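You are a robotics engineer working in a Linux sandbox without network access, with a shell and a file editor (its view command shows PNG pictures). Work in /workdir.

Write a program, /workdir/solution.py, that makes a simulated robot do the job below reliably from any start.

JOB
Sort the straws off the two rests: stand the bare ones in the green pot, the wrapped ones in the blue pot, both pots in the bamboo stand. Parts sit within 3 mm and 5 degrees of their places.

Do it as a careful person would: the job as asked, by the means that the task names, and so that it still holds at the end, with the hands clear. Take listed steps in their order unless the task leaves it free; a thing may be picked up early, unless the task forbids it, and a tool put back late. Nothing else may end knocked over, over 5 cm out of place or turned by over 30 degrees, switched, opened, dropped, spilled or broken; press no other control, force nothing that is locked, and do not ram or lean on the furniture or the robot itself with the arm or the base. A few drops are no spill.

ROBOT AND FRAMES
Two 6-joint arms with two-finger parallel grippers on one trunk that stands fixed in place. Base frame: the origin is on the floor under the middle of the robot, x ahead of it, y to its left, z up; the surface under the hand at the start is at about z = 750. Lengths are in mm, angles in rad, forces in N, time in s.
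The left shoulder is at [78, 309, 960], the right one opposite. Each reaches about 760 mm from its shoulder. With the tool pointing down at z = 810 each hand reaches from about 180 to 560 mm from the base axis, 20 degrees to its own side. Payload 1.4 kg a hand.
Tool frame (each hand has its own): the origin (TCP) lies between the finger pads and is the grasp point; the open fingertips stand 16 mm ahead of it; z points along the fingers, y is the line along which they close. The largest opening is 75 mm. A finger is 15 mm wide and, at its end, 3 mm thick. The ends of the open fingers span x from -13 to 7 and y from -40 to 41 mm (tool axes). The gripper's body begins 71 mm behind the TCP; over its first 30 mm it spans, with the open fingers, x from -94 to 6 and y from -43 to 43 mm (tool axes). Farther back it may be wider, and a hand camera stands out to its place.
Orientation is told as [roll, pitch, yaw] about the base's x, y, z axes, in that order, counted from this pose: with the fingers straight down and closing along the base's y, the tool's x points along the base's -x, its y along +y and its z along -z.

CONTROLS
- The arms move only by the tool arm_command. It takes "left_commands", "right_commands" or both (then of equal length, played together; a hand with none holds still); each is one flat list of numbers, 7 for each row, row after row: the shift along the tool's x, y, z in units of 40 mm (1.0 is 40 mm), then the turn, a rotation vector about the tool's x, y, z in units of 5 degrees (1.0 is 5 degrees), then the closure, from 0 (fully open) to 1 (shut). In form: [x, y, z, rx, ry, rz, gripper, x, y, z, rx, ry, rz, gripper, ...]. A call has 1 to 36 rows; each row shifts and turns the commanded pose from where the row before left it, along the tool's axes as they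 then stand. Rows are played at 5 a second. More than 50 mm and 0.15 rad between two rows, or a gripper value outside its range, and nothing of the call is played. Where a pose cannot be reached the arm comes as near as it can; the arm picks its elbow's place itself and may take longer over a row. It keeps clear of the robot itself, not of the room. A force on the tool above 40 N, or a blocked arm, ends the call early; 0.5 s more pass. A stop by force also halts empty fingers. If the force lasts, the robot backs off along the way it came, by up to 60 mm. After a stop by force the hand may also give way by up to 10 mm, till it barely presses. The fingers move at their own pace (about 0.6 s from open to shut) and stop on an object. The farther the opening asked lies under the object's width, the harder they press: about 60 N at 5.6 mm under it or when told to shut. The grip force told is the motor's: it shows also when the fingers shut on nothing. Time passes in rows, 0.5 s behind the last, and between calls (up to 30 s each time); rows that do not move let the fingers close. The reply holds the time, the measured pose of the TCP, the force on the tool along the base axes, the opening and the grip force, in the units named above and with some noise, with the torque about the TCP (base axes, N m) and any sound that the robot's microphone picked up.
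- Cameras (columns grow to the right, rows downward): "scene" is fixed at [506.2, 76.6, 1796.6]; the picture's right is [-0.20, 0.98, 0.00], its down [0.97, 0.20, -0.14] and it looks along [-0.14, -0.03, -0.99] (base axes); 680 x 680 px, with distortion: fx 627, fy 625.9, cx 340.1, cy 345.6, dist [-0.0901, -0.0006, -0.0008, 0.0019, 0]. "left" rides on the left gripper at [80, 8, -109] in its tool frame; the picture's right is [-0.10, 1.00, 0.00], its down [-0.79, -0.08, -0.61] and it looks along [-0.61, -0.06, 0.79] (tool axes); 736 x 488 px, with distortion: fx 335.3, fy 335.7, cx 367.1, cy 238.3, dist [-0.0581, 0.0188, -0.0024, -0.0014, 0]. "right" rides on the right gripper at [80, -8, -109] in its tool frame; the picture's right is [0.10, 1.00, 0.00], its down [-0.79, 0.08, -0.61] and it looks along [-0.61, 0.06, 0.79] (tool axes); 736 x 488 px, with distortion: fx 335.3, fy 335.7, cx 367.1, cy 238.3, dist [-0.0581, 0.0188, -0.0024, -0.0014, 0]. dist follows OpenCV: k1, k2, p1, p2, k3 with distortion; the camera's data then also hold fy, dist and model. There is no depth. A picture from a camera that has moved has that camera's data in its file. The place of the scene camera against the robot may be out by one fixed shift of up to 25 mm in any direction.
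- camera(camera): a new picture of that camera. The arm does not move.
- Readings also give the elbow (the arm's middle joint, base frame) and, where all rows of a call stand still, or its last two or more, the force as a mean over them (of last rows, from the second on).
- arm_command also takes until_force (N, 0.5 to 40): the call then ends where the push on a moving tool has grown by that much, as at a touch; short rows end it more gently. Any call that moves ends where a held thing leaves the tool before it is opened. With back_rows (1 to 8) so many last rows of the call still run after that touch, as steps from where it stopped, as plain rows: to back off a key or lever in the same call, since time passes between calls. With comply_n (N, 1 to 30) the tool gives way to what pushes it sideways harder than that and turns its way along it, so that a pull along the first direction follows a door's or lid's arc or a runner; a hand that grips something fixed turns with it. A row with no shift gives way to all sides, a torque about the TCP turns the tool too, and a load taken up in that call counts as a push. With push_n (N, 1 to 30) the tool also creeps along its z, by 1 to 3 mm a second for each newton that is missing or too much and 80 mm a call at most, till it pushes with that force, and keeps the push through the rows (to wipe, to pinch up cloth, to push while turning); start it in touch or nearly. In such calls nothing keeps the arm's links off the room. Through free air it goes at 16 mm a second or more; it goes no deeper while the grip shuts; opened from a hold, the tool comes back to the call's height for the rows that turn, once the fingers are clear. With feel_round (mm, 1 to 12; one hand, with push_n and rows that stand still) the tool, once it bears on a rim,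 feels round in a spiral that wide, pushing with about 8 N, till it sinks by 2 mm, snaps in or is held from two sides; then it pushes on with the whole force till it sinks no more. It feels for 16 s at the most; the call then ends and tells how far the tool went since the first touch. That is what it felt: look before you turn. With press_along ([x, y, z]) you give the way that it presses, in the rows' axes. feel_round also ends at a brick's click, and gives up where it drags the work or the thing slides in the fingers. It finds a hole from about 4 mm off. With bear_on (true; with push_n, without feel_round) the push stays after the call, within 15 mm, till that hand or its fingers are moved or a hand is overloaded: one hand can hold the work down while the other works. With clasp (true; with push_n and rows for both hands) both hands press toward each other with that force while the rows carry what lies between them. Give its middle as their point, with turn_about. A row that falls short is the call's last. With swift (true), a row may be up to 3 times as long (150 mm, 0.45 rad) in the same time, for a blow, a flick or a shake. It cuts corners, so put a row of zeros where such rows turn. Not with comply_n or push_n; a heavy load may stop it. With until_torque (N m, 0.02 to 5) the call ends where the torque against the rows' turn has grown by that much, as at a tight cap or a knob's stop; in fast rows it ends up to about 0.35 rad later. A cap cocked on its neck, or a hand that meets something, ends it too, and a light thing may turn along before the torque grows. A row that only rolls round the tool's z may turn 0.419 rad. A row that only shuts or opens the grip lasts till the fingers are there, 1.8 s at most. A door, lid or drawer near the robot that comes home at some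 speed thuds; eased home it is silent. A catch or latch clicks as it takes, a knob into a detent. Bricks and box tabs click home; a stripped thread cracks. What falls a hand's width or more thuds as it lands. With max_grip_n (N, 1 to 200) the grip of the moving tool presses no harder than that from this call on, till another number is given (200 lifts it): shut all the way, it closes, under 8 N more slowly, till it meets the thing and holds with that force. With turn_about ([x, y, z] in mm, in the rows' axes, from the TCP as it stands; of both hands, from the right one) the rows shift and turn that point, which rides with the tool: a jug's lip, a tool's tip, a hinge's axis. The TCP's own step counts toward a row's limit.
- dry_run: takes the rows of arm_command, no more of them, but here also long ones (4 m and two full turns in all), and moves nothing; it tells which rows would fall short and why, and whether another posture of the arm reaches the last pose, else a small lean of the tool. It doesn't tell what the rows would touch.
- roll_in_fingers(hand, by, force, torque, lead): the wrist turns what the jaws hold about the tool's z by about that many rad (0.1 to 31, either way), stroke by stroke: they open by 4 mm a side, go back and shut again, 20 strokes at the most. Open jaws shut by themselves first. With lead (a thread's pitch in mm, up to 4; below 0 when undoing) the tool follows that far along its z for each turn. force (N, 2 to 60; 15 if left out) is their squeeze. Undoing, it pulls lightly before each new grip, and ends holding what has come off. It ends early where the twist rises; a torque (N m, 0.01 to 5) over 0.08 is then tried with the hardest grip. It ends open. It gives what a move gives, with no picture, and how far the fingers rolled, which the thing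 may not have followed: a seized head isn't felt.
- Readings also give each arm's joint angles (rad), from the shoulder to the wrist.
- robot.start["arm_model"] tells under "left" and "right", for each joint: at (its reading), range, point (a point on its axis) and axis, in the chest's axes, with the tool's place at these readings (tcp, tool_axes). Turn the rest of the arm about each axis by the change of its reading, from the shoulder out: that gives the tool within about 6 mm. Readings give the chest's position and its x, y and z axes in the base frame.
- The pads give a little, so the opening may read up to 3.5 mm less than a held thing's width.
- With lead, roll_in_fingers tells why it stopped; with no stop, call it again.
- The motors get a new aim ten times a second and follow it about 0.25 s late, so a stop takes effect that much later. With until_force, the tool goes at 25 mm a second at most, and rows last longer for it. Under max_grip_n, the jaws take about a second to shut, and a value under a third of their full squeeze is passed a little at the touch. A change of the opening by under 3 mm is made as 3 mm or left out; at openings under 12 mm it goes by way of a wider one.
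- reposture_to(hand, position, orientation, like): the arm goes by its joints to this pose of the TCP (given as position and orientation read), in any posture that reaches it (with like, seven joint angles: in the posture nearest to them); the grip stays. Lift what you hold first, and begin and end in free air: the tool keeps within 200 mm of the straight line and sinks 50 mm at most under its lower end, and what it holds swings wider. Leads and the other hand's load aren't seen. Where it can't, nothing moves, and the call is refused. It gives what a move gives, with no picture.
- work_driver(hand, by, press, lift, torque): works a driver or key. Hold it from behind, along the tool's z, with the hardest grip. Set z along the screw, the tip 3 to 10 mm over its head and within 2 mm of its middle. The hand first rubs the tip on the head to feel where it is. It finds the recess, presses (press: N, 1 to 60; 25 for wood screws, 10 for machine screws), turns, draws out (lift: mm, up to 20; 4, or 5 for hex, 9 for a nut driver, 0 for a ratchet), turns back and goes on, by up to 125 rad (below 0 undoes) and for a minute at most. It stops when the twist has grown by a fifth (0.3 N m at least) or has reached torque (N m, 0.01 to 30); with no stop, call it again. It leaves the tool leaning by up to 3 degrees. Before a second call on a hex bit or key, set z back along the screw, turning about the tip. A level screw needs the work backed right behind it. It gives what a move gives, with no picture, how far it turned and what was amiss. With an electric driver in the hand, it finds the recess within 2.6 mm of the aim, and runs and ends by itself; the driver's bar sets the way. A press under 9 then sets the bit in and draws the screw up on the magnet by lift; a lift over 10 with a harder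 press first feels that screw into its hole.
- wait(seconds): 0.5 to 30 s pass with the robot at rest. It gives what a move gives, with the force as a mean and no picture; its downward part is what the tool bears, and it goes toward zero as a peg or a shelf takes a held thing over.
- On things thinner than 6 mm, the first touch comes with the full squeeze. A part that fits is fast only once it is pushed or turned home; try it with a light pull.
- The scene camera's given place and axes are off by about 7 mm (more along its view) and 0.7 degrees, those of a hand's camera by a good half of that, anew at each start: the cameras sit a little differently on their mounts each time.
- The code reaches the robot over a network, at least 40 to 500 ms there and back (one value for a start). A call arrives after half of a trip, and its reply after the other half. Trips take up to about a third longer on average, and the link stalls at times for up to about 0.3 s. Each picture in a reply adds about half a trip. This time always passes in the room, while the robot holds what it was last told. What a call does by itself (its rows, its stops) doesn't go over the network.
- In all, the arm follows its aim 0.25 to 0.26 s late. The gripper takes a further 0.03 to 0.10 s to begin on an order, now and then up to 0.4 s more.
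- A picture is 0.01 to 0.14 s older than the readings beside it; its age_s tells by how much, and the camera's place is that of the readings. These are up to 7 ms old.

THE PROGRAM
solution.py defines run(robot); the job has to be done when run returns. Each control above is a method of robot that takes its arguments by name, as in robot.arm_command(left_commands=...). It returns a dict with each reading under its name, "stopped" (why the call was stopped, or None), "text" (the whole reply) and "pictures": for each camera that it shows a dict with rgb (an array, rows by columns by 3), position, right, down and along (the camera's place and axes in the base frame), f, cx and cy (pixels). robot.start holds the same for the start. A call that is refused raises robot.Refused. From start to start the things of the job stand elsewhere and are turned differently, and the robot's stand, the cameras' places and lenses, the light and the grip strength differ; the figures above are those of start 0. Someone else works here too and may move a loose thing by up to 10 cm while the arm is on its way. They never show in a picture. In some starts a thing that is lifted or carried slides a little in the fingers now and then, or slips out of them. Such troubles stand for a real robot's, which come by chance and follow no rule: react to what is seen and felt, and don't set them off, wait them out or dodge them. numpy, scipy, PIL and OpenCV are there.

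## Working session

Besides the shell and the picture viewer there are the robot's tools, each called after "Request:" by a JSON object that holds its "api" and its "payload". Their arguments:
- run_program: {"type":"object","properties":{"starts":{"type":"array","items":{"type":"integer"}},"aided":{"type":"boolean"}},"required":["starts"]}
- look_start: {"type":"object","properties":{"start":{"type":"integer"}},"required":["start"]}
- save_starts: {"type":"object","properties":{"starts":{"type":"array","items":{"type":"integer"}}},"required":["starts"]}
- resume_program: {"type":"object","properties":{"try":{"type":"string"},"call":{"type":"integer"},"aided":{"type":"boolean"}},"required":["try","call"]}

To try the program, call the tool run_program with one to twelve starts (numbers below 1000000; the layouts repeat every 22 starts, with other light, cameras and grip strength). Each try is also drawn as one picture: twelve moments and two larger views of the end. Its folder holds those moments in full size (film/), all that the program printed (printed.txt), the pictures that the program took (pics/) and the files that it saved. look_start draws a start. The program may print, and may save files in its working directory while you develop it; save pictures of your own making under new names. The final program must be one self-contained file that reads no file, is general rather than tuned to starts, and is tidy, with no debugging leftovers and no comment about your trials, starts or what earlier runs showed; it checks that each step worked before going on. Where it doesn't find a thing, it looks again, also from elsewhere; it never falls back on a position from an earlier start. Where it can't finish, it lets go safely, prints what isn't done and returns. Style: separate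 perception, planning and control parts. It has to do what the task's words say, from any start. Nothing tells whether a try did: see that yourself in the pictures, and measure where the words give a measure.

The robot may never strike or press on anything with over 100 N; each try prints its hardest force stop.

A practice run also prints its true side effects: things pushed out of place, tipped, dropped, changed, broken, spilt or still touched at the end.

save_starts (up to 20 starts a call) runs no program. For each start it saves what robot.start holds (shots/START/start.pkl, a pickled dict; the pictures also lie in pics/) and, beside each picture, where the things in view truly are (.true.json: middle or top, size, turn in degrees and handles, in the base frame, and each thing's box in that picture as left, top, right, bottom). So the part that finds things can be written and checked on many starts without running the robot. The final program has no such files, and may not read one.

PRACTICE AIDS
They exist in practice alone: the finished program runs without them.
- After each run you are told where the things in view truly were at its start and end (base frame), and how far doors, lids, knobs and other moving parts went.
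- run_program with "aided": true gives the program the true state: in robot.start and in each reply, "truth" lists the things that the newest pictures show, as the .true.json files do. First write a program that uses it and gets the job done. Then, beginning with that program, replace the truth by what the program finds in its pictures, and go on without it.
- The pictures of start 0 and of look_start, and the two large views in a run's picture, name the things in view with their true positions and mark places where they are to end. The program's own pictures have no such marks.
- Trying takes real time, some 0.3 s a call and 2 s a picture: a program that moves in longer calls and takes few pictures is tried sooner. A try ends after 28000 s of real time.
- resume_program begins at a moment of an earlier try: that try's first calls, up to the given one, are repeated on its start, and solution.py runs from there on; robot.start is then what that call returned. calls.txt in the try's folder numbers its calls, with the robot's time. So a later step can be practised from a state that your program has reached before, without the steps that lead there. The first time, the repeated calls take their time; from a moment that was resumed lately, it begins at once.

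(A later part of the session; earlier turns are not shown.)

```bash
cd /workdir/dev && cat src/3_perception.py
```

```text
# ============================================================================
# Perception: pictures, the estimate of the world, and finding things
# ============================================================================


def spread(turns, shifts):
    """Standard deviations of a pose, from degrees and millimetres."""
    return np.r_[np.broadcast_to(turns, 3) * DEG, np.broadcast_to(shifts, 3)]


def picture_pose(picture):
    return from_axes([picture["right"], picture["down"], picture["along"]], picture["position"])


def read_pose(reply, hand):
    pose = shift(*reply[hand + "_position"])
    pose[:3, :3] = Rotation.from_euler("xyz", reply[hand + "_orientation"]).as_matrix()
    return pose @ TOOL_DOWN


class View:
    """A picture together with the camera that took it."""

    def __init__(self, picture, camera):
        self.lens, self.camera = picture, camera
        self.rgb = cv2.GaussianBlur(np.asarray(picture["rgb"], np.float32), (0, 0), 0.7)
        red, green, blue = np.moveaxis(self.rgb, -1, 0)
        self.channels = ((red + green + blue) / 3, blue, 2 * (green - np.maximum(red, blue)), 1.5 * (blue - red))

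    def project(self, points):
        """Pixels of points in the world; far outside the picture for those that it cannot show."""
        local = apply(inverse(self.camera.pose), points)
        x, y = np.moveaxis(local[..., :2] / np.maximum(local[..., 2:], 1), -1, 0)
        k1, k2, p1, p2, _ = self.lens["dist"]
        square = x * x + y * y
        gain = 1 + k1 * square + k2 * square ** 2
        pixels = np.stack([self.lens["f"] * (x * gain + 2 * p1 * x * y + p2 * (square + 2 * x * x)) + self.lens["cx"],
                           self.lens["fy"] * (y * gain + 2 * p2 * x * y + p1 * (square + 2 * y * y)) + self.lens["cy"]], -1)
        return np.where(((local[..., 2] > 20) & (square < 2.2))[..., None], pixels, -1e3)

    def inside(self, pixels, border=4):
        return ((pixels > border) & (pixels < np.array(self.rgb.shape[1::-1]) - border - 1)).all(-1)

    def sample(self, channel, pixels):
        return map_coordinates(self.channels[channel], [pixels[..., 1], pixels[..., 0]], order=1, mode="nearest")

    def steps(self, pixels, normals, channels, reach):
        """The rise in brightness across each edge, at offsets up to the reach along its normal."""
        offsets = np.arange(-reach - 1, reach + 1.01, 0.5)
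        tangents = normals[:, ::-1] * [1, -1]
        spots = (pixels[:, None, None] + offsets[:, None, None] * normals[:, None, None]
                 + np.array([-1.5, 0, 1.5])[:, None] * tangents[:, None, None])
        profiles = np.zeros(spots.shape[:2])
        for channel in np.unique(channels):
            profiles[channels == channel] = self.sample(int(channel), spots[channels == channel]).mean(-1)
        return offsets[2:-2], profiles[:, 4:] - profiles[:, :-4]


class Outline:
    """The edges that some bodies should show in a view, and how they shift with the unknowns."""

    def __init__(self, world, view, bodies):
        eye = view.camera.place
        rows, owners = [], []
        for index, body in enumerate(bodies):
            pose = body.pose
            local = body.edges(apply(inverse(pose), eye))
            rows.append(np.hstack([apply(pose, local[:, :3]), local[:, 3:6] @ pose[:3, :3].T,
                                   local[:, 6:9] @ pose[:3, :3].T, local[:, 9:]]))
            owners += [index] * len(local)
        rows, owners = np.vstack(rows), np.array(owners, int)
        shown = world.visible(view, rows[:, :3], [bodies[index] for index in owners])
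        rows, self.owners = rows[shown], owners[shown]
        points, self.channels = rows[:, :3], rows[:, 9]
        self.pixels = view.project(points)
        flow = np.stack([view.project(points + 0.1 * axis) - self.pixels for axis in np.eye(3)], -1) / 0.1
        self.normals = unit(np.einsum("nij,nj->ni", flow, rows[:, 3:6])[:, ::-1] * [1, -1])
        self.normals *= np.sign(np.einsum("ni,nij,nj->n", self.normals, flow, rows[:, 6:9]))[:, None]
        gradient = np.einsum("ni,nij->nj", self.normals, flow)
        self.jacobian = np.zeros((len(points), len(world.covariance)))
        for body, slot in world.slots().items():
            carried = np.array([body in other.lineage() for other in bodies], float)[self.owners]
            sign = carried - (body in view.camera.lineage())
            if sign.any():
                twists = np.hstack([np.cross(points - body.place, gradient), gradient])
                self.jacobian[:, slot] = sign[:, None] * twists @ body.motion()


class World:
    """A Kalman filter over the poses of all things and cameras and the errors of both arms."""

    EDGE_NOISE, EDGE_STEP, INLIER = 0.8, 7.0, 1.3

    def __init__(self, start):
        self.bodies, self.covariance = [], np.zeros((0, 0))
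        self.random = np.random.default_rng(0)
        self.hands = {name: self.add(Hand(name), ERROR_SPREAD) for name in HANDS}
        self.note(start)
        scene = Body("scene", picture_pose(start["pictures"]["scene"]))
        self.cameras = {"scene": self.add(scene, spread(0.7, 14))}
        for name, hand in self.hands.items():
            mount = inverse(read_pose(start, name)) @ picture_pose(start["pictures"][name])
            self.cameras[name] = self.add(Body(name + " camera", mount, hand), spread(0.3, 3.5))

    def note(self, reply):
        for name, hand in self.hands.items():
            hand.joints = np.delete(np.array(reply[name + "_joint angles"], float), 2)
            hand.opening = float(np.clip(reply[name + "_grip_width"], 0, FULL_OPENING))

    def all(self, kind):
        return [body for body in self.bodies if isinstance(body, kind)]

    def things(self):
        return self.all((Stand, Rest, Pot, Straw))

    def slots(self):
        ends = np.cumsum([body.size for body in self.bodies])
        return {body: slice(end - body.size, end) for body, end in zip(self.bodies, ends)}

    def add(self, body, deviation):
        self.bodies.append(body)
        self.covariance = np.pad(self.covariance, (0, body.size))
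        self.loosen(body, deviation)
        return body

    def remove(self, body):
        slot = self.slots()[body]
        self.covariance = np.delete(np.delete(self.covariance, slot, 0), slot, 1)
        self.bodies.remove(body)

    def loosen(self, body, deviation):
        slot = self.slots()[body]
        self.covariance[slot, slot] += np.diag(np.square(deviation) + 1e-12)

    def put(self, body, pose, deviation, parent=None, source=None):
        """Give a body a new pose. It shares the errors of the source: the camera or hand that told the pose."""
        if body in self.bodies:
            self.remove(body)
        body.parent, body.state = parent, pose if parent is None else inverse(parent.pose) @ pose
        self.add(body, deviation)
        slots, sharing = self.slots(), np.eye(len(self.covariance))
        for link in source.lineage() if source else []:
            motion = link.motion()
            motion[3:] += np.cross(motion[:3].T, body.place - link.place).T
            sharing[slots[body], slots[link]] = motion * (deviation > 0)[:, None]
        self.covariance = sharing @ self.covariance @ sharing.T
        return body

    def snapshot(self):
        return {body: (body.state, body.parent) for body in self.bodies}, self.covariance.copy()

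    def restore(self, snapshot):
        self.bodies, self.covariance = list(snapshot[0]), snapshot[1].copy()
        for body, (state, parent) in snapshot[0].items():
            body.state, body.parent = state, parent

    def visible(self, view, points, owners=None):
        """Which points lie in the picture with nothing known in front of them."""
        shown = view.inside(view.project(points))
        eye = view.camera.place
        owners = [None] * len(points) if owners is None else owners
        solids = [(body, body.pose, part) for body in self.things() for part in body.parts]
        for hand in self.hands.values():
            own = view.camera.parent is hand
            pose = hand.pose
            solids += [(hand, pose, part) for part in (hand.parts[:-2] if own else hand.parts)]
            solids += [] if own else [(hand, *link) for link in hand.links(hand.joints)]
        for body, pose, part in solids:
            subject = shown & np.array([owner is not body and not isinstance(owner, Fingers) for owner in owners], bool)
            margin = 0.7 if not isinstance(body, Hand) else 1.5 if view.camera.parent is body else 6.0
            back = inverse(pose)
            shown[subject] = ~part.blocks(apply(back, points[subject]), apply(back, eye), margin)
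        return shown

    def observe(self, view, bodies=None):
        """Fit the estimate to a view. For each body in it, tell the share of its edges that was found."""
        bodies = self.things() if bodies is None else bodies
        if view.camera.parent is not None:
            self._renew_remainder(view.camera.parent)
        before = self.snapshot()
        shares = self._fit(view, bodies)
        missed = [body for body, share in shares.items() if share < FOUND]
        if missed:
            self.restore(before)
            others = [body for body in shares if body not in missed]
            if others:
                self._fit(view, others)
        return shares

    def _renew_remainder(self, hand):
        index = np.arange(len(self.covariance))[self.slots()[hand]][REMAINDER]
        self.covariance[index, :] = self.covariance[:, index] = 0
        self.covariance[index, index] = ERROR_SPREAD[REMAINDER] ** 2
        hand.state = np.r_[hand.state[:REMAINDER.start], NO_ERROR[REMAINDER]]

    def _fit(self, view, bodies):
        root = np.linalg.cholesky(self.covariance)
        slots, states = self.slots(), {body: body.state for body in self.bodies}

        def outline_at(guess):
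            step = root @ guess
            for body, slot in slots.items():
                body.state = body.moved(states[body], step[slot])
            return Outline(self, view, bodies)

        guess = np.zeros(len(root))
        outline = outline_at(guess)
        if len(outline.pixels) < 8:
            return {}
        for scale in (1.0, 0.3):
            if len(outline.pixels) >= 8:
                guess = guess + scale * self._search(view, outline, outline.jacobian @ root * scale)
                outline = outline_at(guess)
        doubt = np.eye(len(root)) * 0.01
        for width in (6.0, 4.0, 3.0, 2.5):
            slopes = outline.jacobian @ root
            widths = np.minimum(np.hypot(width, 2 * np.sqrt(((slopes @ doubt) * slopes).sum(1))), 10)
            offsets, found = self._nearest_edges(view, outline, widths)
            step = np.zeros(len(root))
            for _ in range(5):
                weights = found / (1 + ((offsets - slopes @ step) * 4 / widths) ** 2) / self.EDGE_NOISE ** 2
                doubt = np.linalg.inv(slopes.T @ (slopes * weights[:, None]) + np.eye(len(root)))
                step = doubt @ (slopes.T @ (weights * offsets) - guess)
            guess = guess + step
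            outline = outline_at(guess)
        covariance = root @ doubt @ root.T
        self.covariance = (covariance + covariance.T) / 2
        offsets, found = self._nearest_edges(view, outline, np.full(len(outline.pixels), 3.0))
        found &= abs(offsets) < self.INLIER
        return {body: found[outline.owners == index].mean() for index, body in enumerate(bodies)
                if (outline.owners == index).sum() >= 10}

    def _search(self, view, outline, slopes):
        """Seek, by ever narrower random draws, the step that lays the most edges on the picture's."""
        reach = int(min(3 * np.linalg.norm(slopes, axis=1).max(), 70))
        if reach < 4:
            return np.zeros(slopes.shape[1])
        offsets, steps = view.steps(outline.pixels, outline.normals, outline.channels, reach + 6)
        steps = np.clip(steps, 0, 30)
        ways = np.linalg.svd(slopes, full_matrices=False)[2][:10]
        slopes, rows = slopes @ ways.T, np.arange(len(steps))
        mean, scatter = np.zeros(len(ways)), np.eye(len(ways))
        for blur in (9, 7, 5, 3, 2)[0 if reach > 15 else 2:]:
            support = gaussian_filter1d(maximum_filter1d(steps, 2 * blur + 1, axis=1), blur, axis=1)
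            draws = self.random.multivariate_normal(mean, scatter, 2500 if reach > 15 else 600)
            columns = np.clip(((draws @ slopes.T - offsets[0]) * 2).round().astype(int), 0, len(offsets) - 1)
            scores = support[rows, columns].mean(1) - 0.02 * (draws ** 2).sum(1)
            best = draws[np.argsort(-scores)[:40]]
            mean, scatter = best[:10].mean(0), 1.5 * np.cov(best.T)
        return mean @ ways

    def _nearest_edges(self, view, outline, widths):
        offsets, steps = view.steps(outline.pixels, outline.normals, outline.channels, 12)
        peaks = (steps[:, 1:-1] >= steps[:, :-2]) & (steps[:, 1:-1] >= steps[:, 2:])
        nearness = np.exp(-0.5 * (offsets[1:-1] / widths[:, None]) ** 2)
        best = (steps[:, 1:-1] * peaks * nearness).argmax(1) + 1
        before, peak, after = (steps[np.arange(len(steps)), best + k] for k in (-1, 0, 1))
        offset = offsets[best] + 0.5 * np.clip(0.5 * (before - after) / np.minimum(before - 2 * peak + after, -1e-6), -1, 1)
        return offset, (peak > self.EDGE_STEP) & (abs(offset) < 1.5 * widths)


FOUND = 0.45  # share of its edges that shows a thing to be where it was expected
ON_TABLE = spread((0, 0, 3), (6, 6, 0))
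IN_NOTCH = spread((0.1, 0, 0.4), (0.7, 6, 0.2))
WORK_AREA = ((200.0, 900.0), (-700.0, 700.0))
TOP_STEP = 2.5


def top_view(world, view, height, area, channel=GREY, step=TOP_STEP):
    """The view laid flat on a level plane: values, where no arm hides them, and the plane's points."""
    xs, ys = np.meshgrid(np.arange(*area[0], step), np.arange(*area[1], step), indexing="ij")
    points = np.stack([xs, ys, np.full(xs.shape, TABLE + height)], -1)
    pixels = view.project(points)
    clear = view.inside(pixels) & ~arm_mask(world, view)[tuple(
        np.clip(pixels[..., k].round().astype(int), 0, view.rgb.shape[1 - k] - 1) for k in (1, 0))]
    return view.sample(channel, pixels).astype(np.float32), clear, points


def arm_mask(world, view):
    """The pixels that the arms cover."""
    mask = np.zeros(view.rgb.shape[:2], np.uint8)
    back = inverse(view.camera.pose)
    for hand in world.hands.values():
        own = view.camera.parent is hand
        solids = [(hand.pose, part) for part in (hand.parts[:-3] if own else hand.parts)]
        for pose, part in solids + ([] if own else hand.links(hand.joints)):
            corners = apply(back @ pose, part.corners)
            if corners[:, 2].min() > 5:
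                pixels = corners[:, :2] / corners[:, 2:] * view.lens["f"] + [view.lens["cx"], view.lens["cy"]]
                exact = view.project(apply(pose, part.corners))
                pixels = np.where(exact > -1e3, exact, pixels)
                cv2.fillConvexPoly(mask, cv2.convexHull(pixels.astype(np.int32)), 1)
    return cv2.dilate(mask, np.ones((7, 7), np.uint8)) > 0


def candidates(world, view, kind, area, count):
    """Poses on the table at which the view from above is most like that kind of thing."""
    rim = 60 if kind is Pot else 150
    area = [(low - rim, high + rim) for low, high in area]
    values, clear, points = top_view(world, view, kind.PATTERN_HEIGHT, area, WHITE if kind is Pot else GREY)
    if not clear.any():
        return []
    values[~clear] = np.median(values[clear])
    values += world.random.normal(0, 3, values.shape).astype(np.float32)
    half = int(rim / TOP_STEP)
    xs, ys = np.mgrid[-half:half + 1, -half:half + 1] * TOP_STEP
    scores = []
    for angle in kind.PATTERN_TURNS:
        pattern, counts = kind.pattern(xs * np.cos(angle) + ys * np.sin(angle), ys * np.cos(angle) - xs * np.sin(angle))
        scores.append(cv2.matchTemplate(values, pattern.astype(np.float32), cv2.TM_CCOEFF_NORMED,
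                                        mask=counts.astype(np.float32)))
    scores, points = np.nan_to_num(scores), points[half:-half, half:-half]
    poses = []
    while len(poses) < count and scores.max() > 0.4:
        angle, row, column = np.unravel_index(scores.argmax(), scores.shape)
        poses.append(shift(*points[row, column, :2], TABLE) @ turn("z", kind.PATTERN_TURNS[angle]))
        scores[:, np.linalg.norm(points - points[row, column], axis=-1) < 45] = 0
    return poses


def locate(world, view, body, area=WORK_AREA):
    """Find a stand, a rest or a pot anywhere in the area, and enter it in the world."""
    rivals = [other.place for other in world.all(type(body)) if other is not body]
    before, best = world.snapshot(), (FOUND + 0.1, None)
    for pose in candidates(world, view, type(body), area, 3 + len(rivals)):
        if any(np.linalg.norm(pose[:2, 3] - place[:2]) < 60 for place in rivals):
            continue
        world.put(body, pose, ON_TABLE, source=view.camera)
        share = world.observe(view, [body]).get(body, 0)
        if share > best[0] + (0.15 if best[1] else 0):
            best = share, world.snapshot()
        world.restore(before)
    if best[1]:
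        world.restore(best[1])
    return best[1] is not None


def notch_contents(world, view, rest):
    """For each notch of a rest: "bare", "wrapped", "empty", or None where it is hidden."""
    contents = []
    for notch in rest.NOTCHES:
        line = np.array([[notch, y, rest.STRAW_HEIGHT] for y in np.linspace(-45, 45, 13)])
        points = apply(rest.pose, [line + [offset, 0, 0] for offset in (0, -11, 11)])
        seen = ~arm_mask(world, view)[tuple(np.clip(view.project(points[0]), 0, np.array(view.rgb.shape[1::-1]) - 1)
                                            .astype(int).T[::-1])] & view.inside(view.project(points[0]))
        if seen.sum() < 5:
            contents.append(None)
            continue
        middle, *beside = view.sample(WHITE, view.project(points))[:, seen]
        ratio = np.median(middle / np.maximum(np.max(beside, axis=0), 1))
        contents.append("bare" if ratio < 0.78 else "wrapped" if ratio > 1.3 else "empty")
    return contents


def wall_colour(world, view, pot):
    """GREEN or BLUE if the pot's wall clearly shows that colour in the view."""
    facing = bearing(apply(inverse(pot.pose), view.camera.place))
    points = apply(pot.pose, np.vstack([ring(pot.radius(z), z, facing + np.linspace(-0.6, 0.6, 5))
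                                        for z in range(30, 125, 12)]))
    points = points[world.visible(view, points, [pot] * len(points))]
    if len(points) < 12:
        return None
    columns, rows = view.project(points).round().astype(int).T
    red, green, blue = np.median(view.rgb[rows, columns], axis=0) + 1
    if green > 1.2 * red and green > 1.1 * blue:
        return GREEN
    return BLUE if blue > 1.45 * red and blue > 1.15 * green else None
```

```bash
cd /workdir/dev && cat src/4_planning.py src/5_control.py
```

```text
# ============================================================================
# Planning: clearance, routes, viewpoints, grasps and releases
# ============================================================================

STRAW_OPENING = 27.0
POT_STANDOFF = 58.0  # how far behind its grasp the open hand comes down beside a pot
POT_LIFT = Stand.HEIGHT + 13


def cloud(solid, spacing):
    """Points spread over a convex solid."""
    first, second = np.triu_indices(len(solid.corners), 1)
    shares = np.linspace(0, 1, 25)[:, None, None]
    points = (solid.corners[first] * shares + solid.corners[second] * (1 - shares)).reshape(-1, 3)
    points = np.vstack([solid.corners, points[solid.distance(points) > -1]])
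    kept = np.unique((points / spacing).round(), axis=0, return_index=True)[1]
    return np.vstack([solid.corners, points[kept]])


@functools.lru_cache(maxsize=None)
def hand_cloud(opening):
    return np.vstack([cloud(part, 6) for part in Hand.fingers(opening)]
                     + [cloud(part, 16) for part in (Hand.BODY, Hand.MOTORS, Hand.LENS, Hand.STALK)])


@functools.lru_cache(maxsize=None)
def link_cloud(solid):
    return cloud(solid, 45)


class Sheaf(Body):
    """The room that straws standing in a pot may take up above its rim."""

    def __init__(self, pot):
        super().__init__("sheaf", pot.pose)
        self.top = pot.FLOOR + max(2 * straw.half for straw in pot.straws)
        radius = pot.RIM_RADIUS + 0.36 * (self.top - pot.HEIGHT)
        self.parts = (Convex(rings((pot.RIM_RADIUS, pot.HEIGHT), (radius, self.top - 12), (radius - 8, self.top))),)


class Room:
    """What one arm has to keep clear of, with whatever it holds."""

    def __init__(self, world, hand, opening, load=None, ignore=()):
        self.hand = hand
        things = [thing for thing in world.things() if hand not in thing.lineage()]
        sheaves = [Sheaf(pot) for pot in things if isinstance(pot, Pot) and pot.straws and pot not in ignore]
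        self.solids = []
        for thing in [thing for thing in things if thing not in ignore] + sheaves:
            self.solids += [self._entry(thing.pose, part) for part in thing.parts]
        self.other = next(other for other in world.hands.values() if other is not hand)
        self.other_arm = arm_points(self.other, self.other.joints)
        self.points = hand_cloud(round(opening))
        self.load = np.zeros((0, 3)) if load is None else load

    @staticmethod
    def _entry(pose, part):
        corners = apply(pose, part.corners)
        return inverse(pose), part, corners.min(0) - 60, corners.max(0) + 60

    def gap_of(self, points):
        """The least distance of the points from the table and the things, up to 60 mm."""
        gap = min(60.0, points[:, 2].min() - TABLE)
        points = points[points[:, 2] < TABLE + 300]
        for back, part, low, high in self.solids:
            near = points[((points > low) & (points < high)).all(1)]
            if len(near):
                gap = min(gap, part.distance(apply(back, near)).min())
        return gap

    def gap(self, joints):
        tool = arm_frames(self.hand.side, joints, self.hand.state)[3]
        links = [apply(pose, link_cloud(solid)) for pose, solid in self.hand.links(joints)[1:]]
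        apart = np.linalg.norm(arm_points(self.hand, joints)[:, None] - self.other_arm, axis=-1).min() - 190
        return min(apart, self.gap_of(np.vstack([apply(tool, self.points), apply(tool, self.load)] + links)))

    def joints(self, pose):
        return solve_joints(self.hand.side, pose, self.hand.state)

    def admits(self, poses, margin):
        """Whether the arm reaches all the poses and keeps the margin at each."""
        postures = []
        for pose in poses:
            postures.append(self.joints(pose))
            if postures[-1] is None:
                return False
        return all(self.gap(joints) >= margin for joints in postures)

    def route(self, goal, margin=22.0):
        """Postures that lead from the present one to the goal, or None."""
        start = self.hand.joints
        margin = min(margin, self.gap(start) - 2, self.gap(goal) - 2)
        for vias in self._detours(start, goal):
            stops = [start] + vias + [goal]
            if all(joints is not None for joints in vias) and all(
                    self.gap(joints) >= margin for first, second in zip(stops, stops[1:])
                    for joints in np.linspace(first, second, 2 + int(abs(second - first).max() / 0.05))[1:]):
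                return stops[1:]
        return None

    def _detours(self, start, goal):
        ends = [arm_frames(self.hand.side, joints, self.hand.state)[3] for joints in (start, goal)]
        yield []
        for rise, back in itertools.product((50, 110, 190, 280), (0, 50, 120)):
            raised = [self.joints(shift(*(rise * UP - back * outward(self.hand, pose[:3, 3]))) @ pose) for pose in ends]
            yield from ([raised[0]], [raised[1]], raised)
        random = np.random.default_rng(0)
        for _ in range(150):
            offset = random.normal([-40, 0, 100], 90)
            yield [self.joints(shift(*offset) @ between(*ends, random.uniform()))]


def arm_points(hand, joints):
    """A few points along the forearm and the hand, to keep the two arms apart."""
    _, elbow, wrist, tool = arm_frames(hand.side, joints, hand.state)
    return np.vstack([np.linspace(elbow[:3, 3], wrist[:3, 3], 3), apply(tool, [[-44, 0, -150], [-30, 0, -60], [0, 0, 0]])])


def outward(hand, point):
    """The level direction from the arm's base to a point."""
    return unit((point - arm_base(hand.side)) * [1, 1, 0])


def load_cloud(thing, pose_in_tool):
    if isinstance(thing, Straw):
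        return apply(pose_in_tool, np.linspace(-thing.half - 4, thing.half + 4, 20)[:, None] * UP)
    return apply(pose_in_tool, rings(*[(Pot.radius(z), z) for z in np.linspace(0, Pot.HEIGHT, 8)]))


def viewpoints(room, camera, target, pitches, distances, margin=35.0):
    """Postures in which the hand's camera shows the target above the fingertips, the preferred first."""
    heading = bearing(outward(room.hand, target))
    for swing, distance, pitch in itertools.product((0, 20, -20, 40, -40), distances, pitches):
        pose = tool_pose(target, heading + swing * DEG, pitch * DEG)
        pose = pose @ shift(*-(camera.state[:3, 3] + distance * np.array([-np.sin(21 * DEG), 0, np.cos(21 * DEG)])))
        if room.admits([pose], margin):
            yield room.joints(pose)


def straw_grasps(world, hand, straw):
    """Grasps near the end of a lying straw that will be its top, the preferred first."""
    room = Room(world, hand, STRAW_OPENING, ignore=[straw])
    options = []
    for way, along, lean in itertools.product((1, -1), (72, 58, 45, 35, 25, 12), range(-10, 45, 5)):
        options.append((abs(lean + 10) * 0.9 + (72 - along) * 0.8, way, along, lean * DEG))
    for _, way, along, lean in sorted(options):
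        axis = way * straw.axis
        point = straw.place + (along + straw.half - 100) * axis
        for depth, margin in ((5.0, 3.0), (8.0, 3.0), (11.0, 1.5), (13.0, 0.0)):
            pose = tool_pose(point, bearing(axis), lean + np.arcsin(axis[2])) @ shift(1, 0, -depth)
            if room.joints(pose) is None:
                break
            if room.admits([pose], margin) and room.admits([hover_pose(pose, 30), hover_pose(pose, 60)], margin):
                yield pose
                break


def hover_pose(grasp, height):
    return shift(z=height) @ grasp


def straw_releases(world, hand, straw, held, pot):
    """Pairs of poses (above the pot, and at the release) for a straw with that pose in the tool."""
    room = Room(world, hand, STRAW_OPENING)
    loaded = Room(world, hand, STRAW_OPENING, load_cloud(straw, held))
    down = held[:3, 2] * np.sign(held[0, 2])
    tip = held[:3, 3] + straw.half * down
    top = Sheaf(pot).top if pot.straws else pot.HEIGHT + 15
    heading = bearing(outward(hand, pot.place))
    options = [(abs(tilt - 6) + 0.3 * abs(swing) + 0.8 * extra, tilt * DEG, swing * DEG, extra)
               for tilt in range(0, 25, 6) for swing in range(-48, 49, 12) for extra in (0, 8, 16, 24)]
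    for _, tilt, swing, extra in sorted(options):
        pose = tool_pose(pot.place, heading + swing, np.pi / 2 + np.arctan2(-down[2], down[0]) - tilt)
        axis, reach = -pose[:3, :3] @ down, pose[:3, :3] @ tip
        height = max(top + 14 + extra + reach[2], pot.FLOOR + 8)
        if height > pot.HEIGHT - 35:
            continue
        middle = pot.place + (height + pot.HEIGHT) / 2 * UP
        release, above = (shift(*(middle + axis * (z - (height + pot.HEIGHT) / 2) / axis[2] - reach - pot.place)) @ pose
                          for z in (height, pot.HEIGHT + 12))
        clear = shift(z=max(top + 12 - pot.HEIGHT - 12, 10)) @ above
        if room.admits([release], 5) and room.admits([above], 12) and loaded.admits([clear], 4):
            yield clear, above, release


def plan_straw(world, hand, straw, pot):
    """A grasp from which the straw can be stood in the pot, or None."""
    for grasp in itertools.islice(straw_grasps(world, hand, straw), 12):
        if next(straw_releases(world, hand, straw, inverse(grasp) @ straw.pose, pot), None) is not None:
            return grasp
    return None


def pot_hold(place, heading, pitch, height):
    """The tool's pose for a side grasp of a pot whose foot is at the place."""
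    return tool_pose(place + height * UP - 7 * ring(1.0, 0.0, [heading])[0], heading, pitch)


def backed_off(hold, distance=POT_STANDOFF):
    return shift(*(-distance * unit(hold[:3, 2] * [1, 1, 0]))) @ hold


def pot_holds(world, hand, pot, place, pitch, height):
    """Side grasps of the pot at a place, with a free way in and out, the freest first."""
    room = Room(world, hand, FULL_OPENING, ignore=[pot])
    heading = bearing(outward(hand, place))
    options = []
    for swing in range(-64, 65, 8):
        hold = pot_hold(place, heading + swing * DEG, pitch, height)
        poses = [hold, hover_pose(hold, POT_LIFT), backed_off(hold, POT_STANDOFF / 2), backed_off(hold),
                 hover_pose(backed_off(hold), 40), hover_pose(backed_off(hold, POT_STANDOFF + 20), 90)]
        if room.admits(poses, 4):
            gap = min(room.gap(room.joints(pose)) for pose in poses)
            options.append((0.08 * abs(swing) - min(gap, 16), swing, hold))
    return [(cost, hold) for cost, _, hold in sorted(options, key=lambda option: option[:2])]


# ============================================================================
# Control: moving the arms and working the grippers
# ============================================================================


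class Trouble(Exception):
    """A step did not work out."""


class Arm:
    """Turns true poses into rows of arm_command, and closes the loop on the readings."""

    def __init__(self, robot, world, name):
        self.robot, self.world, self.name = robot, world, name
        self.hand, self.camera = world.hands[name], world.cameras[name]
        self.reply = robot.start
        self.command = read_pose(robot.start, name)
        self.closure = 0.0

    @property
    def width(self):
        return self.reply[self.name + "_grip_width"]

    def play(self, poses, **options):
        """Send commanded poses, one to a row; raise Trouble if the robot stops early."""
        for first in range(0, len(poses), 36):
            rows = []
            for pose in poses[first:first + 36]:
                twist = to_twist(inverse(self.command) @ pose)
                rows += [*(twist[3:] / 40), *(twist[:3] / (5 * DEG)), self.closure]
                self.command = pose
            self.reply = self.robot.arm_command(**{self.name + "_commands": [float(x) for x in rows]}, **options)
            self.world.note(self.reply)
            measured = read_pose(self.reply, self.name)
            lag = to_twist(inverse(measured) @ self.command)
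            if self.reply["stopped"] or np.linalg.norm(lag[3:]) > 10 or np.linalg.norm(lag[:3]) > 3 * DEG:
                self.command = measured
            if self.reply["stopped"]:
                raise Trouble(f"the {self.name} arm stopped: {self.reply['stopped']}")

    def _commanded(self, joints):
        return arm_frames(self.hand.side, joints)[3]

    @staticmethod
    def _shares(first, second, pace):
        """Shares of a stretch, easing in and out, with about the pace in mm to a row."""
        twist = to_twist(inverse(first) @ second)
        count = int(np.ceil(max(np.linalg.norm(twist[3:]), 330 * np.linalg.norm(twist[:3])) / pace)) + 1
        even = np.arange(1, count + 1) / count
        return (even + even * even * (3 - 2 * even)) / 2

    def travel(self, postures, pace=28.0):
        """Go through the postures, straight in joint space."""
        poses, start = [], ideal_joints(self.hand.side, self.command)
        start = self.hand.joints if start is None else start
        for goal in postures:
            shares = self._shares(self._commanded(start), self._commanded(goal), pace)
            while True:
                stretch = [self._commanded(start + share * (goal - start)) for share in shares]
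                steps = np.array([to_twist(inverse(a) @ b) for a, b in zip([self._commanded(start)] + stretch, stretch)])
                if np.linalg.norm(steps[:, 3:], axis=1).max() < 44 and np.linalg.norm(steps[:, :3], axis=1).max() < 0.135:
                    break
                shares = np.interp(np.linspace(0, len(shares), len(shares) + 4)[1:], np.arange(len(shares) + 1), np.r_[0, shares])
            poses += stretch + stretch[-1:]
            start = goal
        self.play(poses)

    def glide(self, *goals, pace=16.0, **options):
        """Move the tool in straight lines through true poses, keeping the present lead of the command."""
        lead = inverse(self._commanded(self.hand.joints)) @ self.command
        poses, start = [], self.command
        for goal in goals:
            joints = solve_joints(self.hand.side, goal, self.hand.state, margin=0.0)
            if joints is None:
                raise Trouble(f"the {self.name} arm cannot reach its goal")
            end = self._commanded(joints) @ lead
            poses += [between(start, end, share) for share in self._shares(start, end, pace)] + [end]
            start = end
        self.play(poses, **options)

    def miss(self, goal):
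        """How far the tool truly is from a pose: shift along the tool's axes and turn."""
        twist = to_twist(inverse(self.hand.pose) @ goal)
        return twist[3:], np.linalg.norm(twist[:3])

    def settle(self, goal, tolerance):
        for _ in range(4):
            offset, angle = self.miss(goal)
            if (abs(offset) < tolerance).all() and angle < 1.5 * DEG:
                break
            self.glide(goal)

    def open(self, opening):
        self.closure = 1 - opening / FULL_OPENING
        self.play([self.command] * 2)

    def shut(self, force):
        self.closure = 1.0
        self.play([self.command] * 5, max_grip_n=force)
```

```bash
cd /workdir/dev && cat x1.py harness.py lib.py build.py ed.py t2.py v.py
```

```text
def main(robot):
    w=World(robot.start);A={h:Arm(robot,w,h) for h in HANDS}
    def look(c): return View(robot.camera(camera=c)['pictures'][c],w.cameras[c])
    def go(arm,q,load=None,ignore=()):
        r=Room(w,arm.hand,arm.hand.opening,load,ignore).route(q)
        if r is None: raise Trouble('no route')
        arm.travel(r)
    def J(arm,T): return solve_joints(arm.hand.side,T,arm.hand.state)
    park={h:solve_joints(SIDE[h],tool_pose([230,SIDE[h]*540,1000],SIDE[h]*55*DEG,10*DEG),NO_ERROR) for h in HANDS}
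    for h,arm in A.items():
        s=SIDE[h];P=[robot.start['pictures'][h]]
        for T in (tool_pose([380,s*330,1040],0,35*DEG),tool_pose([380,s*480,1060],s*30*DEG,60*DEG),None):
            arm.travel([park[h] if T is None else J(arm,T)]);P.append(look(h).lens)
        f=w.add(Fingers('f',np.eye(4),arm.hand),np.zeros(6))
        log(h,w.observe(View(dict(P[0],rgb=np.mean([p['rgb'] for p in P],0)),arm.camera),[f]).values());w.remove(f)
    v=look('scene')
    for b in (Stand('stand',None),Rest('r1',None),Rest('r2',None),Pot('p1',None),Pot('p2',None)): locate(w,v,b)
    for r in w.all(Rest):
        for u,c in zip(Rest.NOTCHES,notch_contents(w,v,r)):
            if c in('bare','wrapped'): w.add(Straw(c=='wrapped',shift(u,0,Rest.STRAW_HEIGHT)@turn('x',np.pi/2),r),IN_NOTCH)
    w.observe(v);stand=w.all(Stand)[0];log(len(w.all(Straw)))
    for h,arm in A.items():
        rest=max(w.all(Rest),key=lambda r:SIDE[h]*r.place[1]);mid=np.mean([p.place for p in w.all(Pot)],0)+60*UP
        for tgt,pit,dist in((rest.place,(5,15,25),(330,380)),(stand.place,(10,20),(330,380)),(mid,(40,),(400,450)),(stand.place,(45,),(380,420))):
            q=next(viewpoints(Room(w,arm.hand,75),arm.camera,tgt,pit,dist),None)
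            if q is None: log('no view');continue
            go(arm,q);v=look(h);T0=arm.hand.pose;sh=w.observe(v);log(h,to_twist(inverse(T0)@arm.hand.pose)*[57,57,57,1,1,1],np.array(list(sh.values())))
            for pot in w.all(Pot):
                if pot.colour is None: pot.colour=wall_colour(w,v,pot)
        go(arm,park[h])
    def tr(name=''):
        look('scene')
        return [(x['name'][:7],x['centre'],x['size']) for x in robot.truth if name in x['name']]
    pots={p.colour:p for p in w.all(Pot)}
    for wr in(False,True):
        pot=pots[BLUE if wr else GREEN]
        for h,arm in A.items():
            for st in [s for s in w.all(Straw) if s.wrapped==wr and isinstance(s.parent,Rest) and s.parent.place[1]*SIDE[h]>0]:
                g=plan_straw(w,arm.hand,st,pot)
                if g is None: log('no plan');continue
                rel=inverse(st.pose)@g
                arm.closure=1-STRAW_OPENING/75
                go(arm,J(arm,hover_pose(g,55)));v=look(h);T0=arm.hand.pose;sh=w.observe(v)
                log('---',len(robot.log),h,st.name,'share',sh.get(st),to_twist(inverse(T0)@arm.hand.pose)*[57,57,57,1,1,1])
                if sh.get(st,1)<FOUND or sh.get(st.parent,1)<FOUND: log('TROUBLE missing',tr());w.remove(st);continue
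                g=st.pose@rel;arm.glide(hover_pose(g,22));arm.settle(hover_pose(g,22),[3,1,3]);arm.glide(g,pace=10);arm.settle(g,[2.5,1,2]);log('miss',arm.miss(g)[0])
                arm.shut(6);log('width',arm.width,arm.reply[h+'_finger_force'])
                w.put(st,st.pose,spread(2,2),arm.hand);held=st.state
                try:
                    arm.glide(hover_pose(g,60));log('width',arm.width);look(h)
                    c,a,r=next(straw_releases(w,arm.hand,st,held,pot))
                    go(arm,J(arm,c),load_cloud(st,held));look(h);log('width',arm.width,'expect',st.place,[t for t in tr('straw') if t[1][2]>900],[x['tilt'] for x in robot.truth if x['centre'][2]>900],np.arccos(min(1,abs(st.axis[2])))/DEG)
                    arm.glide(a,r);log('drop',st.ends()[:,2].min()-756)
                    arm.open(STRAW_OPENING);w.remove(st);pot.straws.append(st);arm.glide(hover_pose(backed_off(r,40),40))
                    log(tr('pot'),[t for t in [(x['centre'],x['size']) for x in robot.truth if 'straw' in x['name']] if t[0][2]>790][:1])
                except Trouble as e:
                    log('TROUBLE',len(robot.log),e);look(h);log(tr('straw'));w.remove(st);arm.open(STRAW_OPENING)
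            go(arm,park[h])
    look('scene');log(robot.truth[:3])
    for pot,hole in zip((pots[GREEN],pots[BLUE]),stand.holes()):
        opts=[(c,h,T) for h in HANDS for c,T in pot_holds(w,A[h].hand,pot,pot.place,65*DEG,86)]
        if not opts: log('no hold');continue
        c,h,T=min(opts,key=lambda o:o[0]);arm=A[h];arm.closure=0;rel=shift(*-pot.place)@T
        go(arm,J(arm,hover_pose(backed_off(T,78),90)));log(w.observe(look(h)).get(pot));T=shift(*pot.place)@rel
        arm.glide(hover_pose(backed_off(T),40),backed_off(T));log(w.observe(look(h)).get(pot));T=shift(*pot.place)@rel
        arm.settle(backed_off(T),[3,1,3]);arm.glide(T,pace=8);log('pot miss',arm.miss(T)[0],w.observe(look(h)).get(pot),tr('pot'))
        arm.shut(4);log('width',arm.width,tr('pot'));w.put(pot,pot.pose,spread(.1,.1),arm.hand);pot.colour=None;log(w.observe(look(h)).get(pot),pot.place,pot.pose[:3,2]*57)
        arm.glide(hover_pose(T,POT_LIFT),pace=8);log('width',arm.width,w.observe(look(h)).get(pot),pot.place,pot.pose[:3,2]*57,tr('pot'))
        c,T2=pot_holds(w,arm.hand,pot,hole,65*DEG,86)[0]
        def seat(z): return shift(*(hole+z*UP-apply(T2,pot.state[:3,3])))@T2
        arm.glide(seat(POT_LIFT-8));log(w.observe(look(h)).get(pot),pot.place-hole,pot.pose[:3,2]*57)
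        arm.settle(seat(30),[1.5,1,2]);log(w.observe(look(h)).get(pot),pot.place-hole,tr('pot'));arm.glide(seat(0),pace=6);log(pot.place-hole,tr('pot'))
        arm.open(75);arm.open(75);log(tr('pot'));w.put(pot,shift(*hole),spread((0,0,0),1.5),source=stand)
        T2=arm.hand.pose;arm.glide(backed_off(T2),hover_pose(backed_off(T2,78),90));look(h);go(arm,park[h])
    log(tr())
import pickle,sys,traceback,time
np.set_printoptions(precision=1,suppress=True,linewidth=170)
LOG=open('dev.txt','w')
def log(*a): print(*a,file=LOG,flush=True)
class Tap:
    def __init__(s,robot):
        s.r=robot;s.start=robot.start;s.Refused=robot.Refused;s.log=[];s.truth=None;s.rec('start',{},robot.start)
    def rec(s,name,args,r):
        d={k:v for k,v in r.items() if k!='pictures'};d['pictures']={}
        for c,p in r.get('pictures',{}).items():
            p=dict(p);p['png']=cv2.imencode('.png',p.pop('rgb'))[1];d['pictures'][c]=p
        d['call']=name;d['args']=args;s.log.append(d)
        if 'truth' in r and r['pictures']: s.truth=r['truth']['things'] if isinstance(r['truth'],dict) else r['truth']
        extra=[l for l in r['text'].split('\n') if not l.startswith(('left_','right_','clock','chest','truth','left joints','right joints')) and l.strip()]
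        if name=='arm_command' and (extra or r['stopped']): log('   #',len(s.log)-1,r['stopped'],extra)
    def __getattr__(s,name):
        def f(**a):
            r=getattr(s.r,name)(**a);s.rec(name,a,r);return r
        return f
def run(robot):
    tap=Tap(robot)
    try: main(tap)
    except Exception: log(traceback.format_exc());print(traceback.format_exc()[-600:])
    finally: pickle.dump(tap.log,open('log.pkl','wb'))
import sys,glob,pickle,json,time
sys.path.insert(0,'/workdir/dev')
for f in sorted(glob.glob('/workdir/dev/src/*.py')): exec(compile(open(f).read(),f,'exec'))
np.set_printoptions(precision=2,suppress=True,linewidth=170)
from lv import montage,loadlog
def load(s): return pickle.load(open(f'/workdir/shots/{s}/start.pkl','rb'))
from trk import truth
def draw(world,view,bodies=None):
    im=np.clip(view.lens['rgb'],0,255).astype(np.uint8)[:,:,::-1].copy()
    o=Outline(world,view,bodies or world.things());d,f=world._nearest_edges(view,o,np.full(len(o.pixels),3.))
    for p,g in zip(o.pixels,f&(abs(d)<1.3)): cv2.circle(im,tuple((p*8).astype(int)),9,(0,255,0) if g else (0,0,255),-1,cv2.LINE_AA,3)
    return im
STANDS={0:(445,20),4:(395,-80),5:(495,-30),6:(495,-130),9:(445,-30),10:(495,-80),11:(495,-30),13:(495,-30),16:(445,20),17:(445,-130),21:(445,-30)}
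RESTS={7:[(412,225,-90)],10:[(562,-325,-95)],11:[(565,-270,-95)],12:[(410,190,-90)],18:[(490,190,-90)],19:[(385,180,-90)],20:[(480,150,-90)]}
def trueworld(s):
    d=load(s);w=World(d);tr=truth(s%22)
    for h in w.hands.values(): h.joints=solve_joints(h.side,tool_pose([200,h.side*540,1000],h.side*60*DEG,10*DEG),NO_ERROR)
    if 'stand' not in tr: tr['stand']=('stand',np.r_[STANDS[s%22],-np.pi/2],None)
    for x,y,a in RESTS.get(s%22,[]): tr['restL' if y>0 else 'restR']=('rest',np.array([x,y,a*DEG]),None)
    for k,(kind,p,ex) in tr.items():
        T=shift(p[0],p[1],TABLE)@turn('z',p[2])
        b=w.add({'stand':Stand,'rest':Rest}.get(kind,Pot)(k,T),ON_TABLE)
        if kind=='rest':
            for u,c in zip(Rest.NOTCHES,'bwbbwb' if k=='restL' else 'wbwbbw'): w.add(Straw(c=='w',shift(u,0,Rest.STRAW_HEIGHT)@turn('x',np.pi/2),b),ON_TABLE)
        if kind in('green','blue'): b.colour=GREEN if kind=='green' else BLUE
    return w
import glob,sys
s=''.join(open(f).read() for f in sorted(glob.glob('/workdir/dev/src/*.py')))
s=s.rstrip('\n')+'\n'
for x in sys.argv[1:]: s+='\n\n'+open('/workdir/dev/'+x).read()
open('/workdir/solution.py','w').write(s)
def sub(f,a,b):
    f='/workdir/dev/src/'+f if not f.startswith('/') else f
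    s=open(f).read();assert s.count(a)==1,(f,a,s.count(a));open(f,'w').write(s.replace(a,b))
from lib import *
for s in map(int,sys.argv[1:]):
    t0=time.time();w=trueworld(s);P={p.name:p for p in w.all(Pot)};out=[]
    P['green'].straws=[Straw(False,None)]
    for wr in(False,True):
        pot=P['blue' if wr else 'green'];pot.straws=[Straw(wr,None)]
        for st in w.all(Straw):
            if st.wrapped!=wr: continue
            h=w.hands['left' if st.parent.name=='restL' else 'right']
            g=plan_straw(w,h,st,pot)
            if g is None:
                g=next(straw_grasps(w,h,st),None);out.append(h.name[0]+('--' if g is not None else 'XX'));continue
            held=inverse(g)@st.pose;c,a,r=next(straw_releases(w,h,st,held,pot));S=r@held
            out.append('%s%d/%d/%d'%(h.name[0],round(np.arcsin(abs(held[2,2]))/DEG*-np.sign(held[2,2]*held[0,2])),round(np.arccos(min(1,abs(S[2,2])))/DEG),S[2,3]-st.half*abs(S[2,2])-756))
    pp=[]
    for p in P.values():
        pp.append(p.name[0]+':'+','.join(h.name[0]+'%.0f'%min([c for c,_ in pot_holds(w,h,p,p.place,70*DEG,86)]+[99]) for h in w.hands.values()))
    print(s,' '.join(out),pp,'%.0fs'%(time.time()-t0))
from lib import *
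run=sys.argv[1];L=loadlog(run);ims=[];sc=float(sys.argv[3])
for i in map(int,sys.argv[4:]):
    while not L[i]['pictures']: i+=1
    for c,p in L[i]['pictures'].items():
        im=p['rgb'][:,:,::-1].copy();cv2.putText(im,f'{i} {c}',(5,25),0,0.8,(0,0,255),2);ims.append(cv2.resize(im,None,fx=sc,fy=sc,interpolation=cv2.INTER_AREA))
montage(ims,'/workdir/view/a.png',int(sys.argv[2]))
```

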